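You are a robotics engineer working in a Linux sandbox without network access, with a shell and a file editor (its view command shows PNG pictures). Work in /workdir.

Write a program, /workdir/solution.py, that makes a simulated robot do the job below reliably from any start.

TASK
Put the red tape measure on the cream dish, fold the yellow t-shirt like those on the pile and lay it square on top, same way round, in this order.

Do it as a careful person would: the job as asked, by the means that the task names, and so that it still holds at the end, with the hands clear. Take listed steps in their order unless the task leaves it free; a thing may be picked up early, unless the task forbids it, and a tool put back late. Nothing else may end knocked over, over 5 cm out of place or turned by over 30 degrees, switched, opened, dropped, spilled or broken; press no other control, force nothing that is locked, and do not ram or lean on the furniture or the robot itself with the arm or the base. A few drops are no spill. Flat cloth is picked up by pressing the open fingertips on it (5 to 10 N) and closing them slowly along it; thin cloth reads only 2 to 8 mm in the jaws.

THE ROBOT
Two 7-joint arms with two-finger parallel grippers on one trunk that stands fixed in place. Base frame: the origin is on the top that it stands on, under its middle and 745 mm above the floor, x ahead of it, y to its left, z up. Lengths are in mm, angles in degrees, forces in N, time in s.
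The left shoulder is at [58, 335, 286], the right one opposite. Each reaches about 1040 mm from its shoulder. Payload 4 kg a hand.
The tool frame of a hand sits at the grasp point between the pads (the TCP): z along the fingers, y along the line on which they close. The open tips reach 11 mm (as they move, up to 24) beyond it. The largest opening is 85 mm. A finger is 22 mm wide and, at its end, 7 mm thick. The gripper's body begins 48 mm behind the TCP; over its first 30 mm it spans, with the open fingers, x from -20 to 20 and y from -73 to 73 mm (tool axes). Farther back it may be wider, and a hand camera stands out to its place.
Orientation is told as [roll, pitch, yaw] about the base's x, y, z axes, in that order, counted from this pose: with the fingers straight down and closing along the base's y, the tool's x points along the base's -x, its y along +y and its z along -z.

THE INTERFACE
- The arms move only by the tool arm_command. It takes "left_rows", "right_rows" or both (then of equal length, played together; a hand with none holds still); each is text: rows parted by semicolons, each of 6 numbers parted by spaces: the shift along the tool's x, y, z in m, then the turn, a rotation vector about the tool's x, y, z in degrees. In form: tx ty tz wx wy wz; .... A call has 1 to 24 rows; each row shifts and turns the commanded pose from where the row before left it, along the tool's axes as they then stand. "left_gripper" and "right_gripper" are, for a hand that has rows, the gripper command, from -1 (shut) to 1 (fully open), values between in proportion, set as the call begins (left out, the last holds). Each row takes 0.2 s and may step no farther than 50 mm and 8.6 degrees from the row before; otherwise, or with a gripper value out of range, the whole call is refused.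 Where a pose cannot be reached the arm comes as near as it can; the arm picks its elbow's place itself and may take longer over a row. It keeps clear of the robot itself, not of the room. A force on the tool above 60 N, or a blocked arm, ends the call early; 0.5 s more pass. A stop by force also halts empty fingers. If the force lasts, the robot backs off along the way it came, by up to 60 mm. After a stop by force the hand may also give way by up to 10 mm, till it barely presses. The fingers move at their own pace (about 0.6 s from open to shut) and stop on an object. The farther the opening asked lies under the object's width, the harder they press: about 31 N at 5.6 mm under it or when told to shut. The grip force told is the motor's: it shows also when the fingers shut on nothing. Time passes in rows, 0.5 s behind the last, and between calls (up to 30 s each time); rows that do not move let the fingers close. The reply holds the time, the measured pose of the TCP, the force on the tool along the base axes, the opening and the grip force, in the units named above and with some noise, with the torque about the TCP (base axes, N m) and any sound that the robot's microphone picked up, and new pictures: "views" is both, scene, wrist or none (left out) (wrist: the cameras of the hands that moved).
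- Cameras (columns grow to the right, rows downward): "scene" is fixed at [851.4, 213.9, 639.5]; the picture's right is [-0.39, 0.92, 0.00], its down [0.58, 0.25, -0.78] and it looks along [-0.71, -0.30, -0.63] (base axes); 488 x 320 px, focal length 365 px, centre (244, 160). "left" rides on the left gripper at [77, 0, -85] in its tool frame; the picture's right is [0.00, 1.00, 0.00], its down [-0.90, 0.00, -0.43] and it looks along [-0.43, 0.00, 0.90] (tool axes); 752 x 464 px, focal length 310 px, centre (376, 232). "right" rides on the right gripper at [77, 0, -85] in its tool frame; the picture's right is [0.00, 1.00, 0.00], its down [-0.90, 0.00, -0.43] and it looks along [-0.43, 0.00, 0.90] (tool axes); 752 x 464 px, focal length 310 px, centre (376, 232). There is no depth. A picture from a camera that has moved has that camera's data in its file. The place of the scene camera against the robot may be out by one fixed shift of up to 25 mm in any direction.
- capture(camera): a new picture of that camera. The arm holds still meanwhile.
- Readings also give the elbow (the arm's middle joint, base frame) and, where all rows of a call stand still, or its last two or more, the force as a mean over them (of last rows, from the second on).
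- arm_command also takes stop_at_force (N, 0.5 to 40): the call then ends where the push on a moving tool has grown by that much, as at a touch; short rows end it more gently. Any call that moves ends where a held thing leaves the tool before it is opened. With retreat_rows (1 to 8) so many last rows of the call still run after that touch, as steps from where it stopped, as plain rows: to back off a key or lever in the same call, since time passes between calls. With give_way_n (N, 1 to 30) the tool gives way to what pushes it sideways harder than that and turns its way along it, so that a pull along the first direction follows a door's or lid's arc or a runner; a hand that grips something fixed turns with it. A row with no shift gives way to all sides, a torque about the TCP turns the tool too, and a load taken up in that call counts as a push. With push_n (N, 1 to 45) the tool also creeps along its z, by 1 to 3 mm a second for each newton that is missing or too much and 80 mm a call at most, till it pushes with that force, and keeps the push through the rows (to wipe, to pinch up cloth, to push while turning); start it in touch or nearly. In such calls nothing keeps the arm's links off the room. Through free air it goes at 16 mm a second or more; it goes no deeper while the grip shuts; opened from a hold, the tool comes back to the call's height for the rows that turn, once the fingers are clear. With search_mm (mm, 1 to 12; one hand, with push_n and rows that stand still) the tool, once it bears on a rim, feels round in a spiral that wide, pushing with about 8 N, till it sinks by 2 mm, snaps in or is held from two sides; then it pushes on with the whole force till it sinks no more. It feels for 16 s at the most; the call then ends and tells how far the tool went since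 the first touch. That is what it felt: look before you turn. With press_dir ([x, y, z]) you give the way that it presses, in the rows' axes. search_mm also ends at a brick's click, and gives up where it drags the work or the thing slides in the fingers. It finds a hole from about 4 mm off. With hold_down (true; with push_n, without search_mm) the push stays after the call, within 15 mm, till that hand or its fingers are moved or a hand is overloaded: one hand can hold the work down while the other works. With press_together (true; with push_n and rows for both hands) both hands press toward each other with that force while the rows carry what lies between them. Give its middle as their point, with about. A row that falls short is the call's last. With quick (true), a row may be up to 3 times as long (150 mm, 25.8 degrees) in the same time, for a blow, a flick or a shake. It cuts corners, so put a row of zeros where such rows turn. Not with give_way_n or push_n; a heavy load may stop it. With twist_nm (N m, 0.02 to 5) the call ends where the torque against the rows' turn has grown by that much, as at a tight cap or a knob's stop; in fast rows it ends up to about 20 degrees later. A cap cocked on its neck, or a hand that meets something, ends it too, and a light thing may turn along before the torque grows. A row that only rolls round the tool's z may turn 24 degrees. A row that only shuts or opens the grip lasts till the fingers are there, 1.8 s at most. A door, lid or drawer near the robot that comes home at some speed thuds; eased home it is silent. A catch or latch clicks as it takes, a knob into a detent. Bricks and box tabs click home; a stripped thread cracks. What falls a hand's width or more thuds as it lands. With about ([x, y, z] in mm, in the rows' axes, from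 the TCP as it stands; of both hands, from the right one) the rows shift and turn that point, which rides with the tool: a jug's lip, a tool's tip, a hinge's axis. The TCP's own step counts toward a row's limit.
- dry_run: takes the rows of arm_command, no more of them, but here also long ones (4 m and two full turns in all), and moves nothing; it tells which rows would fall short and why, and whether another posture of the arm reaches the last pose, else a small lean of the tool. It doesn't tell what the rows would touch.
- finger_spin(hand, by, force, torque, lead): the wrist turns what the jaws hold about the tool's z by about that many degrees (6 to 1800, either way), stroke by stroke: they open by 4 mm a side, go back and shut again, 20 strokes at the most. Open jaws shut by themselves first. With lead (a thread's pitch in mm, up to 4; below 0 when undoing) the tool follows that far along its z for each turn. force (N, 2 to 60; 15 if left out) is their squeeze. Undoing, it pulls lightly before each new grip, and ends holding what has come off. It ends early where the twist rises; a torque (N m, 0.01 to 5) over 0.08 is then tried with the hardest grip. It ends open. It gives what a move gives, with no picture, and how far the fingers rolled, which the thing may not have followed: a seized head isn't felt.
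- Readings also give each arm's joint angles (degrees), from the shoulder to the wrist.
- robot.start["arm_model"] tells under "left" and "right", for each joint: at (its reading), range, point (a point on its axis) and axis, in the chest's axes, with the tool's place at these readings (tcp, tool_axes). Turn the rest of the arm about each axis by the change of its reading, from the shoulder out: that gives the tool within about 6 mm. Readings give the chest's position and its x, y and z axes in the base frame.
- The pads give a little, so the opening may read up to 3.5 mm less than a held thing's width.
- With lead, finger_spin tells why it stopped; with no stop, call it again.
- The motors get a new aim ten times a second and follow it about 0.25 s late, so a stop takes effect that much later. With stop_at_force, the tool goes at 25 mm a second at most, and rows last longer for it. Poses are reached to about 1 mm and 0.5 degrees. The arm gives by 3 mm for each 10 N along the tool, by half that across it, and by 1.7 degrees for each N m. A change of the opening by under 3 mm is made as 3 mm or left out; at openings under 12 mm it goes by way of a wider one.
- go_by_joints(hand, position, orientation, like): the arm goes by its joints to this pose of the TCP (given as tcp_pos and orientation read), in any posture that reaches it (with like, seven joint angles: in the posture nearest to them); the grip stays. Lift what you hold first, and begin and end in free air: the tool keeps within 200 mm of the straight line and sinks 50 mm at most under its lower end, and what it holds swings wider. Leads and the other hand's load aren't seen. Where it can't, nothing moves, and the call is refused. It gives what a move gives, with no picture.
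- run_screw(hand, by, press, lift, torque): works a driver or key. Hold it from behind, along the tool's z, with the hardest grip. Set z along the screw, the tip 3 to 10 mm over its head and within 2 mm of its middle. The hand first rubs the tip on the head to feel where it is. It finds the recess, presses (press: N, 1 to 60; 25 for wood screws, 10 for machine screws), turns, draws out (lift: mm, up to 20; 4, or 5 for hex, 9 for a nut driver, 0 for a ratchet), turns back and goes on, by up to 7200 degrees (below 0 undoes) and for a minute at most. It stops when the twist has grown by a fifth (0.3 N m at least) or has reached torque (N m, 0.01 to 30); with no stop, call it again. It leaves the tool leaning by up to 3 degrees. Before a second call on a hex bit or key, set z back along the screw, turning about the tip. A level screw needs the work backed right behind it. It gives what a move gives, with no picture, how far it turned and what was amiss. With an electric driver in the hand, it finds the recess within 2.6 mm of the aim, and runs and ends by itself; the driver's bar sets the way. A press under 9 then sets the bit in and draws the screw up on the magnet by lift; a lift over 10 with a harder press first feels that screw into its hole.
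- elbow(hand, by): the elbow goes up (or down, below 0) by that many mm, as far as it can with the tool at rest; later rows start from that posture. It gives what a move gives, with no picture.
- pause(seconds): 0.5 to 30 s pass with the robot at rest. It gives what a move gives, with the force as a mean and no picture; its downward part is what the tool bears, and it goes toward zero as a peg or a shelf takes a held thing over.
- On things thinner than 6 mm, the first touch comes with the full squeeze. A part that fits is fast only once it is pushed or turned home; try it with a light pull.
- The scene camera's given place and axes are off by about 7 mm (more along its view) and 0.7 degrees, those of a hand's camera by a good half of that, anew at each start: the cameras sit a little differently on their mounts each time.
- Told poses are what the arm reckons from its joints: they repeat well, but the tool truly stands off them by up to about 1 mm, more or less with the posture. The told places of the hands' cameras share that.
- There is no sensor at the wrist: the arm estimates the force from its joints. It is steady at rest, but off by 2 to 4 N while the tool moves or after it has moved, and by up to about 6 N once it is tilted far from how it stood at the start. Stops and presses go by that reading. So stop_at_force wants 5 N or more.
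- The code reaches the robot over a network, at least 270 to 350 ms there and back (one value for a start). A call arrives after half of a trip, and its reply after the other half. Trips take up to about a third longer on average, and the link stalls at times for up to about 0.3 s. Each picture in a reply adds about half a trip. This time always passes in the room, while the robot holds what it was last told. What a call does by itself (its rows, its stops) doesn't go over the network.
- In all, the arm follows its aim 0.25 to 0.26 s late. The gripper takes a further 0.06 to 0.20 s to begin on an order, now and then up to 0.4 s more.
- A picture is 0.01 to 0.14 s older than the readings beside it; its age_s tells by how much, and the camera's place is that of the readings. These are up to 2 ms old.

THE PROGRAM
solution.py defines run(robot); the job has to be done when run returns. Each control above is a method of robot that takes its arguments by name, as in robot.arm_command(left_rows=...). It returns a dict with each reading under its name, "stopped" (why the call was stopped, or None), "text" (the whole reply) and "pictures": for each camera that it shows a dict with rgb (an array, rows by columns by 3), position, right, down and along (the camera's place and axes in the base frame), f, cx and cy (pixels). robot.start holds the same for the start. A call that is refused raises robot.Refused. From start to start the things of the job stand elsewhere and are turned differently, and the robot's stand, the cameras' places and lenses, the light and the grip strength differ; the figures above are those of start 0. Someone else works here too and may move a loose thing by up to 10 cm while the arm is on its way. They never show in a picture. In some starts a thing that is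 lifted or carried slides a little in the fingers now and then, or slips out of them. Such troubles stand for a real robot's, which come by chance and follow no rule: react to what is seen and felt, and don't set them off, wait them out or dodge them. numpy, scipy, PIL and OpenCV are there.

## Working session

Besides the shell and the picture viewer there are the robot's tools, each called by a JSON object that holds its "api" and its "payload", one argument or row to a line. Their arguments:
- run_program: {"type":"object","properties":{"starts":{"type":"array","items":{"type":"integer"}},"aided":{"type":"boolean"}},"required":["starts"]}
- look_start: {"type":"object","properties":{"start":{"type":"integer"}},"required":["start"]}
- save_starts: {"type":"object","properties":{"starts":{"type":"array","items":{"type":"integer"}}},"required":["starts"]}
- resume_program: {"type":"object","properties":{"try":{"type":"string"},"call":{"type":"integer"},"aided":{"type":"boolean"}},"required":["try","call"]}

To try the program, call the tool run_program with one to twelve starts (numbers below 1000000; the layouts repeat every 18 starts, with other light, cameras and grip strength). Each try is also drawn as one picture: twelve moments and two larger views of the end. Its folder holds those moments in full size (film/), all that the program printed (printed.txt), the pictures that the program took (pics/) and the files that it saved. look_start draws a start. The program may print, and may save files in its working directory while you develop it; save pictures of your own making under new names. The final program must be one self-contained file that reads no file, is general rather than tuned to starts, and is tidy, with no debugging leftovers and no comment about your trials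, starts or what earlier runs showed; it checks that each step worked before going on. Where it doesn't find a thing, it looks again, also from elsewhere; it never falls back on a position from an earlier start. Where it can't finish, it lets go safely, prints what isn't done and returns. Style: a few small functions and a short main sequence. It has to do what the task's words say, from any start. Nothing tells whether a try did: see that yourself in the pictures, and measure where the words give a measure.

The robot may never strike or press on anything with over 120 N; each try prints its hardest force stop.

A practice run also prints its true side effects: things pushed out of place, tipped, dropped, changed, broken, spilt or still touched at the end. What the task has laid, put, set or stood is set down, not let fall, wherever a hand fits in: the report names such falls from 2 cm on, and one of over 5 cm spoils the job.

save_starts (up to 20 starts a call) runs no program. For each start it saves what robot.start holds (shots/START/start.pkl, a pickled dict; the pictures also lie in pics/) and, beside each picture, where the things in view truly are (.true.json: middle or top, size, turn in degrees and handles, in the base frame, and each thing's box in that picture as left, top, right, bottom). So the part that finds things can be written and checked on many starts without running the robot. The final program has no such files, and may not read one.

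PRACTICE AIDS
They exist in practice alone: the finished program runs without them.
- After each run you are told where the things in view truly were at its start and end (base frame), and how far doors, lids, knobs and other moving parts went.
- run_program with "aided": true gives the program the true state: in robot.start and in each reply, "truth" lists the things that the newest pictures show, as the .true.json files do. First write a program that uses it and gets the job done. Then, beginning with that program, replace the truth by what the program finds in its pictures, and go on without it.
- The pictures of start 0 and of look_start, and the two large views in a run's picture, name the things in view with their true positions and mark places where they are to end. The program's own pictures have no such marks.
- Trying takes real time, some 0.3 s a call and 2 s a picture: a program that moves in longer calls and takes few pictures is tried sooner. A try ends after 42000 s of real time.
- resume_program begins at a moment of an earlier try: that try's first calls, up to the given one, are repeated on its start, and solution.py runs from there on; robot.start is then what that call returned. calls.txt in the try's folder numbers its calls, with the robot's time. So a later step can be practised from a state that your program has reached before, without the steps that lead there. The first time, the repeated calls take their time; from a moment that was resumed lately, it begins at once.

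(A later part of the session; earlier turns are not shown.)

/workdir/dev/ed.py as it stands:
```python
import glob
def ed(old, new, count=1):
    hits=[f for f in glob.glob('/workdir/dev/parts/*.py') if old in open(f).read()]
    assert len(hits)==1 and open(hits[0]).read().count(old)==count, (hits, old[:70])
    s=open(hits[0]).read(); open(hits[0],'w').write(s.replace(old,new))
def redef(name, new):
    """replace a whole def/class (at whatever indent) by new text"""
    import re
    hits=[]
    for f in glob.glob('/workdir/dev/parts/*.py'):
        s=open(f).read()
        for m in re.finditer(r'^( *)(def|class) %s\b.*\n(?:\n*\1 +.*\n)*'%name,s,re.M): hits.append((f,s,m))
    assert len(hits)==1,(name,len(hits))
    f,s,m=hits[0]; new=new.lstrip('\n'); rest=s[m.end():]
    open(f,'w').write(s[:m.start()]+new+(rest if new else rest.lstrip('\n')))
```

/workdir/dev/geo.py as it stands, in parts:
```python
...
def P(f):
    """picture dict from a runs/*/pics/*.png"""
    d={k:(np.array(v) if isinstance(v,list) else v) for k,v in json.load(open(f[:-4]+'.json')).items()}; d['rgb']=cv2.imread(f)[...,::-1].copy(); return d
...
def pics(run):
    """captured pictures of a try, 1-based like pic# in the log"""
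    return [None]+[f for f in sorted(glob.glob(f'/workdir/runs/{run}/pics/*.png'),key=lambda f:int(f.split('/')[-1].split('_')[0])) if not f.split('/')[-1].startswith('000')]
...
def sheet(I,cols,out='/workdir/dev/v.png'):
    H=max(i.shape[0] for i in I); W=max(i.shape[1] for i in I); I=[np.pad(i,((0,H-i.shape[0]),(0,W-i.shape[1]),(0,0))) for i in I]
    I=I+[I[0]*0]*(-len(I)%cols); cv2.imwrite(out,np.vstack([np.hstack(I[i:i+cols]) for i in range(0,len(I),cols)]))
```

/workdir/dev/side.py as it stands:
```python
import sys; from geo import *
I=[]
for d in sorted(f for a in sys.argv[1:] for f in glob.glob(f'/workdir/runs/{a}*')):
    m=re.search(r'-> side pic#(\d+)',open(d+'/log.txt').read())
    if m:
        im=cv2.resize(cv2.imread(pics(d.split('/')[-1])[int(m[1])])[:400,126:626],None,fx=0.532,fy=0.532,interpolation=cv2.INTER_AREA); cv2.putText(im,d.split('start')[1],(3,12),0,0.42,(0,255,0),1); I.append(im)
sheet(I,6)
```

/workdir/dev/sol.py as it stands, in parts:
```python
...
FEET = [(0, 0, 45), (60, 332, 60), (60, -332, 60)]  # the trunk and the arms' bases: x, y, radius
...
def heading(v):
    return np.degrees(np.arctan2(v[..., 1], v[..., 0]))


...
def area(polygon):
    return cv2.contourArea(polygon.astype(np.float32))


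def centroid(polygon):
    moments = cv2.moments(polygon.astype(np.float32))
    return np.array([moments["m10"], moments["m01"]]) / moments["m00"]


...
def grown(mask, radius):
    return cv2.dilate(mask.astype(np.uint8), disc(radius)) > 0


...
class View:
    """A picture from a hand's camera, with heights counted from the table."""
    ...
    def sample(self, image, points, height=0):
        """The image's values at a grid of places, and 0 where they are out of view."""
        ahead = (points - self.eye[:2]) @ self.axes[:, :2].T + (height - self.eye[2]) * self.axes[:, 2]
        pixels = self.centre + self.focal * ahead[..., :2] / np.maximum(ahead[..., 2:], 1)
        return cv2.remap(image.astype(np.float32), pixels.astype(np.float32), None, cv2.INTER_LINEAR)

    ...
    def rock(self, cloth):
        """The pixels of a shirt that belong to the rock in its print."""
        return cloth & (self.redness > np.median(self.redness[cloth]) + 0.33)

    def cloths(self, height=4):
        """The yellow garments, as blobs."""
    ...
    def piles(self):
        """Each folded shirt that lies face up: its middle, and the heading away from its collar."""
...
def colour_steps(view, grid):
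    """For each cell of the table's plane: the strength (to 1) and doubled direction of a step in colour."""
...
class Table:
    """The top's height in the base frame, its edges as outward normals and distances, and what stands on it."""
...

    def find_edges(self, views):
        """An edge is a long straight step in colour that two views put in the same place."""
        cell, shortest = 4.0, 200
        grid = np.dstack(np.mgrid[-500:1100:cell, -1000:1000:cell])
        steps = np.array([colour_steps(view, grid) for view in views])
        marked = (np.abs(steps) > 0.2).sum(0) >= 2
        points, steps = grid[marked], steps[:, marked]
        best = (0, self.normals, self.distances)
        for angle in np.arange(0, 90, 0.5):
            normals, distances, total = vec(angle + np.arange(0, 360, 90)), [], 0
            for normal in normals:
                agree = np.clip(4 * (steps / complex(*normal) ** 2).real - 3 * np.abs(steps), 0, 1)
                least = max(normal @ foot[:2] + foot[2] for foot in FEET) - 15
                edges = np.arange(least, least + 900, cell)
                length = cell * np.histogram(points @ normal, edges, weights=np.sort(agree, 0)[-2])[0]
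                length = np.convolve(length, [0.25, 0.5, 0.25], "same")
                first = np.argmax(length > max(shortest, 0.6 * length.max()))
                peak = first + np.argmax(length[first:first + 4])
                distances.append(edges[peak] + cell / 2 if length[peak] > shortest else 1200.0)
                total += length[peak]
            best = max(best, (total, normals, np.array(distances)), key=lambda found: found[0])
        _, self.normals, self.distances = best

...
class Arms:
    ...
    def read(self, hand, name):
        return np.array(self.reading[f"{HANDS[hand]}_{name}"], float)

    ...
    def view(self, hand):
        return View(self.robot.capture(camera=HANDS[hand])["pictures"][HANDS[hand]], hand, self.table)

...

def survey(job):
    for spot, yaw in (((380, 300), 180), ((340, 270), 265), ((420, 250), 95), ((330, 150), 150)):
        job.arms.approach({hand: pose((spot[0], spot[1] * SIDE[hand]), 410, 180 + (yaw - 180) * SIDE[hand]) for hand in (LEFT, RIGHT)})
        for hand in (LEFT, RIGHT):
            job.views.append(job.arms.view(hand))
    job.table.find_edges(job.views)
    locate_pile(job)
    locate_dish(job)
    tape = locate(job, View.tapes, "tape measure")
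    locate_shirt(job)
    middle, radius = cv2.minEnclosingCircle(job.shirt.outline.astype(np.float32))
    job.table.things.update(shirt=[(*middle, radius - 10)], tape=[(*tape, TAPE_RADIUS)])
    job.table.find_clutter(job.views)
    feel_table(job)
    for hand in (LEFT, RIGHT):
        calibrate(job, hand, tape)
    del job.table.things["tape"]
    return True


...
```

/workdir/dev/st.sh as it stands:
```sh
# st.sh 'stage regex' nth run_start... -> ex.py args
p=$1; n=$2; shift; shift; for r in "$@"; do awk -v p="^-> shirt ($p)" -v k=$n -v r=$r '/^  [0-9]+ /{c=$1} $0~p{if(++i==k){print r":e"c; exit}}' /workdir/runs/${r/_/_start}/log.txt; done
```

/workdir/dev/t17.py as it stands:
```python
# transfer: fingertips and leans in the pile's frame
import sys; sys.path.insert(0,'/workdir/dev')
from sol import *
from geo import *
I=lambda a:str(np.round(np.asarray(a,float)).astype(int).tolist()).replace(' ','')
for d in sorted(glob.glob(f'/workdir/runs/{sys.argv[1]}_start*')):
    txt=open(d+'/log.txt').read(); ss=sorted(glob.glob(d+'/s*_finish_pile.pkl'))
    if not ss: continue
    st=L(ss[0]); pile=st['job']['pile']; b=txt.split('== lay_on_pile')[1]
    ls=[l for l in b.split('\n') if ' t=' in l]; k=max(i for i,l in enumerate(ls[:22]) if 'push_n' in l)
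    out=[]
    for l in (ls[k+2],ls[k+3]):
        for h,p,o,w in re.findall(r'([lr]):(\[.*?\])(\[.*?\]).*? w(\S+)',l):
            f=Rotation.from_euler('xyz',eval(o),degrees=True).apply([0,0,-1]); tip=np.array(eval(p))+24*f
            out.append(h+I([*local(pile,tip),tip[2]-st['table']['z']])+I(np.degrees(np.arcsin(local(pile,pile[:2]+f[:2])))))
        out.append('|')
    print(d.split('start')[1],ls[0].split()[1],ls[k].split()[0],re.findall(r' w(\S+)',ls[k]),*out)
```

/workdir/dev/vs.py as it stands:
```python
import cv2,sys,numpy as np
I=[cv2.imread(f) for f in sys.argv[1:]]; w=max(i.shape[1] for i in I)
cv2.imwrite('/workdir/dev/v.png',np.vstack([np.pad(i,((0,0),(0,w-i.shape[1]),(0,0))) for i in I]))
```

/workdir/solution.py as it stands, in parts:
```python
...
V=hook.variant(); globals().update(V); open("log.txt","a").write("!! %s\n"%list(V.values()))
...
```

View /workdir/dev/v.png

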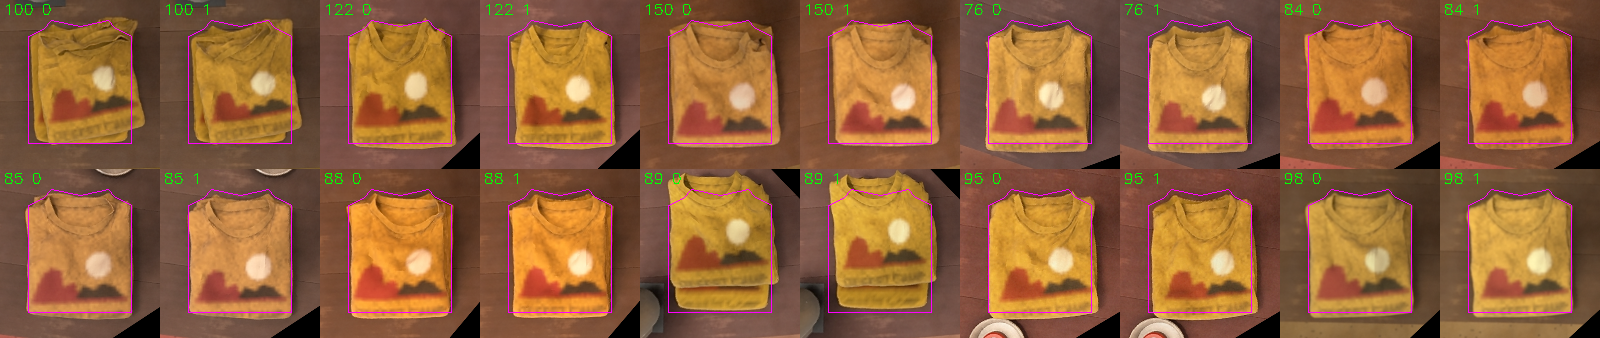

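```bash
cd /workdir/dev; cat > t19.py <<'EOF'
import sys; sys.path.insert(0,'/workdir/dev')
from sol import *
from geo import *
F=pics('041_start105'); t=Table(); V=[View(P(f),int('right' in f),t) for f in F[1:12]]; t.find_edges(V[:8]); print(heading(t.normals),t.distances); I=[]
for i,v in enumerate(V):
    im=v.rgb[...,::-1].copy()
    for o,ins in v.cloths(47):
        print(i,centroid(o).round(),int(area(o)),v.rock(ins).sum(),np.percentile(v.redness[ins],[50,95,99]).round(2)); cv2.drawContours(im,cv2.findContours(ins.astype(np.uint8),0,1)[0],-1,(255,255,0))
    if i in (0,2,4,9): I.append(cv2.resize(im,(400,247),interpolation=cv2.INTER_AREA))
sheet(I,4)
EOF
python3 t19.py
```

```text
[  40.  130. -140.  -50.] [646.368153   374.75949853 274.44281983 343.8940117 ]
0 [149. -70.] 25031 2 [0.37 0.55 0.62]
1 [171. -96.] 19892 0 [0.37 0.47 0.49]
2 [184. -48.] 13962 0 [0.48 0.59 0.66]
3 [ 147. -115.] 25339 0 [0.45 0.48 0.53]
4 [582. 266.] 2543 0 [0.46 0.51 0.61]
5 [ 138. -113.] 21693 0 [0.42 0.48 0.52]
6 [140. -70.] 29622 0 [0.47 0.52 0.57]
7 [146. -78.] 30488 0 [0.4  0.47 0.48]
8 [139. -79.] 28045 3 [0.5  0.63 0.71]
9 [ 140. -103.] 27362 0 [0.49 0.54 0.63]
10 [136. -58.] 29051 18 [0.48 0.59 0.69]
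```

View /workdir/dev/v.png

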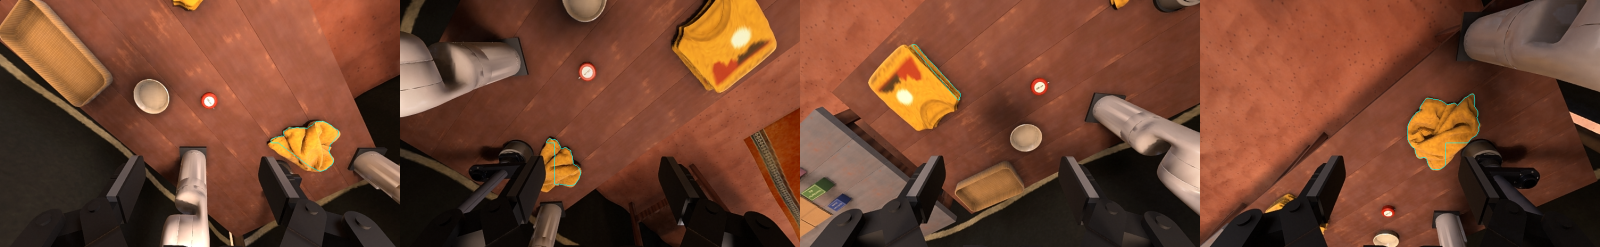

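```bash
cd /workdir/dev; cat > t20.py <<'EOF'
# edge histograms for all tries, cached
import sys; sys.path.insert(0,'/workdir/dev')
from sol import *
from geo import *
from multiprocessing import Pool
runs={}
for d in sorted(glob.glob('/workdir/runs/0*_start*')):
    if int(d.split('/')[-1][:3])>=36: runs[int(d.split('start')[1])]=d.split('/')[-1]
def one(s):
    t=Table(); V=[View(P(f),int('right' in f),t) for f in pics(runs[s])[1:9]]; t.find_edges(V)
    cell=4.; grid=np.dstack(np.mgrid[-500:1100:cell,-1000:1000:cell]); out=[]
    S=np.array([colour_steps(v,grid) for v in V]); 
    for v in V: v.table=Table()
    M=np.array([grown(v.sample(v.yellowness>np.median(v.yellowness[v.clear])+0.5,grid)>0.5,5) for v in V])
    for steps in (S,S*~M):
        marked=(np.abs(steps)>0.2).sum(0)>=2; points,st=grid[marked],steps[:,marked]; H=[]
        for normal in t.normals:
            agree=np.clip(4*(st/complex(*normal)**2).real-3*np.abs(st),0,1); least=max(normal@f[:2]+f[2] for f in FEET)-15; edges=np.arange(least,least+900,cell)
            H.append((edges[:-1]+2,np.convolve(cell*np.histogram(points@normal,edges,weights=np.sort(agree,0)[-2])[0],[.25,.5,.25],'same')))
        out.append(H)
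    return s,heading(t.normals),t.distances,out
if __name__=='__main__':
    with Pool(2) as p: R=p.map(one,[s for s in runs if len(pics(runs[s]))>9 and '== survey' in open('/workdir/runs/'+runs[s]+'/log.txt').read()])
    pickle.dump(R,open('/tmp/edges.pkl','wb'))
EOF
OMP_NUM_THREADS=1 python3 t20.py; cat > t21.py <<'EOF'
import pickle,numpy as np
from scipy.signal import find_peaks
R=sorted(pickle.load(open('/tmp/edges.pkl','rb')),key=lambda r:(r[0]%18,r[0]))
for L in range(18):
    rs=[r for r in R if r[0]%18==L]; line=f'L{L} n{len(rs)}'
    for a in sorted((rs[0][1]+100)%360-100):
        ks=[np.argmin(np.abs((r[1]-a+180)%360-180)) for r in rs]; ds=np.array([r[2][k] for r,k in zip(rs,ks)]); ok=ds[ds<1200]; true=np.median(ok) if len(ok) else 1200
        if L==15 and abs(a-40)<5: true=ok.max()
        line+=f' | {a:.0f}:{true:.0f}'+('' if np.ptp(ds)<15 else str(ds.astype(int).tolist()).replace(' ',''))
        for m in (0,1):
            H=[r[3][m][k] for r,k in zip(rs,ks)]
            line+=' %d/%d'%(min(h[np.abs(x-true)<14].max(initial=0) for x,h in H),max(h[x<true-20].max(initial=0) for x,h in H))
    print(line)
EOF
python3 t21.py
```

```text
L0 n4 | -45:447 516/186 503/71 | 44:1200 0/168 0/142 | 134:273 593/140 568/140 | 224:259 305/0 305/0
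L1 n3 | -49:437 680/135 122/135 | 41:1200 0/165 0/113 | 131:280 700/8 690/8 | 221:301 326/83 326/64
L2 n4 | -52:405 819/217 330/202 | 38:1200 0/158 0/149 | 128:318 660/150 624/150 | 218:299 320/65 301/60
L3 n3 | -49:430 547/136 517/128 | 41:1200 0/121 0/113 | 131:290 711/37 671/35 | 221:301 283/9 206/4
L4 n4 | -39:434 673/133 259/63 | 51:891[898,878,894,888] 247/148 179/148 | 141:291 413/24 413/24 | 231:352 220/48 220/48
L5 n4 | -40:403 622/56 531/56 | 50:819[819,821,817,805] 331/184 199/92 | 140:331 386/60 268/60 | 230:437[430,437,1200,437] 175/20 99/20
L6 n3 | -49:457 837/126 820/110 | 41:1200 0/117 0/117 | 131:270 699/0 695/0 | 221:224 283/0 281/0
L7 n3 | -90:455 463/146 458/146 | 0:367 1142/208 1091/185 | 90:879[891,1200,867] 196/168 196/147 | 180:364[1200,364,1200] 71/55 71/55
L8 n3 | -44:389 663/116 594/77 | 46:1200 0/161 0/119 | 136:334 337/19 337/19 | 226:256 412/0 412/0
L9 n4 | -39:413 793/113 547/52 | 52:943[940,942,950,1200] 160/148 160/123 | 142:319 451/188 358/124 | 232:302 251/6 251/6
L10 n5 | -90:551 212/116 211/116 | -0:450 1359/265 157/194 | 90:704[703,683,762,766,687] 139/203 3/203 | 180:280[280,284,288,276,268] 325/202 325/202
L11 n3 | -39:463 696/243 696/155 | 51:1200 0/199 0/199 | 141:257 693/91 605/91 | 231:319 356/17 52/10
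L12 n2 | -40:458 674/136 657/119 | 50:1200 0/185 0/185 | 140:261 659/16 659/16 | 230:318 353/7 352/7
L13 n4 | -40:405 783/95 431/58 | 50:1200 0/190 0/190 | 140:313 502/37 212/37 | 230:283 387/9 295/9
L14 n3 | -42:358 1056/79 345/79 | 48:902 255/175 204/164 | 138:371 317/58 283/58 | 228:338 290/57 290/57
L15 n5 | -49:346 607/0 445/0 | 40:646[1200,1200,1200,1200,646] 142/115 107/72 | 130:379 351/21 351/19 | 220:273 295/77 295/77
L16 n2 | -47:347 598/0 598/0 | 43:1200 0/183 0/117 | 133:377 393/16 393/16 | 223:274 434/6 434/6
L17 n4 | -84:793 263/209 253/190 | 6:668 727/231 259/228 | 96:447 541/83 374/83 | 186:54 398/11 398/11
```

```bash
cd /workdir/dev; cat > e.py <<'EOF'
from ed import *
ed('def find_edges(self, views):','def find_edges(self, views, shortest):')
ed('cell, shortest = 4.0, 200','cell = 4.0')
ed('''    job.table.find_edges(job.views)
''','''    for shortest in (200, 300):  # a side of the pile can pass for a short edge
        job.table.find_edges(job.views, shortest)
        if any(list(view.piles()) for view in job.views):
            break
''')
ed('''def survey(job):
''','''def survey(job):
    job.views.clear()
''')
EOF
python3 e.py; python3 t17.py 041 | sed -E 's/\| l\[-?6.,7.,7.\]\[-?[0-9],3.\]/|/'; sed -n '/== lay_on_pile/,/== finish/p' ../runs/041_start100/log.txt | grep ' t=' | sed -n '7,17p' | sed -E 's/ q\S+//g'; grep -B7 -m1 'shut on nothing' ../runs/041_start97/log.txt | sed -E 's/ q\S+//g';  R=260 python3 ex.py 6 1.95 $(bash st.sh strip 1 041_100) $(bash st.sh strip 2 041_100) $(bash st.sh packet 1 041_100) $(bash st.sh flat 2 041_97) $(bash st.sh 'plus' 2 041_97)  $(bash st.sh strip 1 041_97); cp v.png /tmp/a.png; python3 side.py 041_start100 041_start89 041_start122 041_start84 041_start85 041_start98; python3 vs.py /tmp/a.png v.png
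```

```text
100 222 236 ['8.0', '6.4'] l[-66,254,234][11,-2] r[64,256,236][-8,32] | l[-65,71,74][3,2] r[62,73,74][-30,21] |
122 188 200 ['10.0', '10.4'] l[-64,257,236][0,15] r[64,255,234][-21,15] | r[64,72,76][-25,24] |
150 169 181 ['9.7', '9.7'] l[-65,255,233][-12,25] r[63,254,236][-28,6] | r[63,72,76][-39,19] |
76 212 223 ['9.1', '11.2'] l[-63,255,236][0,15] r[63,255,232][-21,26] | r[64,74,78][-8,35] |
84 174 186 ['8.4', '8.1'] l[-64,255,236][2,15] r[64,256,235][-13,18] | r[65,73,73][-7,36] |
85 197 209 ['7.4', '7.4'] l[-64,255,237][0,15] r[64,256,234][-28,20] | r[63,72,75][-23,28] |
88 194 206 ['9.5', '9.2'] l[-63,256,237][0,16] r[64,256,234][-22,13] | r[63,72,77][-28,25] |
89 211 227 ['7.7', '5.6'] l[63,186,233][-23,37] r[-64,187,238][0,15] | l[62,72,76][-24,27] r[-65,72,74][0,35] |
95 210 222 ['12.0', '10.8'] l[-65,254,235][8,16] r[64,254,236][-8,14] | r[64,74,73][-7,30] |
98 186 198 ['7.5', '7.1'] l[-64,254,236][0,16] r[64,255,235][-21,15] | r[62,73,73][-20,32] |
  229 t=515 go_by_joints r:[419,183,210][16,12,-35] F[-2,-1,0] w85.2 
  232 t=520  l:[304,248,26][6,-5,143] F[-1,0,2] w85.2 r:[419,164,20][-4,42,-38] F[-4,1,2] w85.2 
  233 t=522  l:[303,248,21][6,-5,143] F[0,0,3] z21.0 w82.4 r:[415,168,16][-3,42,-38] F[-1,-2,10] z16.2 w85.6 push_n 
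  234 t=523  l:[295,236,24][8,-5,144] F[0,0,15] z24.3 w54.4 r:[410,162,23][-4,43,-37] F[3,6,16] z22.8 w54.8 push_n 
  235 t=525  l:[288,227,28][13,-5,143] F[-2,-2,15] z28.0 w25.6 r:[405,151,26][-10,43,-40] F[3,5,19] z26.0 w26.4 push_n 
  236 t=527  l:[285,222,30][18,-5,143] F[0,-2,12] z29.7 w8.0 r:[399,143,26][-17,42,-42] F[1,3,15] z25.5 w6.4 push_n 
  237 t=531  l:[211,136,252][12,14,145] F[-2,1,-2] w8.0 r:[318,45,246][9,19,-35] F[-3,1,1] w6.0 
  238 t=536  l:[433,472,255][2,11,89] F[-2,-1,-1] w8.0 r:[417,335,254][32,8,-89] F[0,-1,2] w6.0 
  239 t=539  l:[248,474,96][-2,3,88] F[-1,1,1] w8.0 r:[237,334,91][25,30,-85] F[0,-1,2] w6.0 
  240 t=541  l:[248,474,94][-2,3,88] F[-1,1,0] w28.0 r:[237,334,91][25,31,-86] F[-1,-1,1] w28.0 
  241 t=543  l:[192,478,104][6,8,88] F[0,0,1] w28.0 r:[189,336,104][6,30,-91] F[-1,0,2] w28.0  NOTE right hand out of reach, approached as far as the arm can: row 4 (row 4: the arm would meet the robot's body; short by 5.0 mm and 3.0 degrees)
  193 t=449  l:[257,58,213][0,0,77] F[0,0,0] w85.1 r:[206,-186,213][0,0,-103] F[0,1,-1] w85.1 
  194 pic#46 right
  195 pic#47 left
  196 t=453  l:[260,58,26][4,0,77] F[1,0,3] w39.5 r:[207,-182,25][-3,-12,-103] F[-1,1,2] w38.8 
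  197 t=454  l:[259,58,25][4,0,77] F[0,1,8] z25.3 w39.5 r:[208,-183,24][-4,-11,-103] F[-1,2,9] z24.2 w38.8 push_n 
  198 t=456  l:[254,59,26][5,0,77] F[1,-1,10] z26.4 w25.8 r:[202,-181,25][-5,-11,-102] F[1,0,9] z25.3 w25.8 push_n 
  199 t=457  l:[245,61,28][7,0,77] F[3,-1,9] z27.5 w0.0 r:[192,-179,26][-7,-11,-102] F[4,0,10] z26.4 w2.7 push_n 
Setback: the fingers shut on nothing
```

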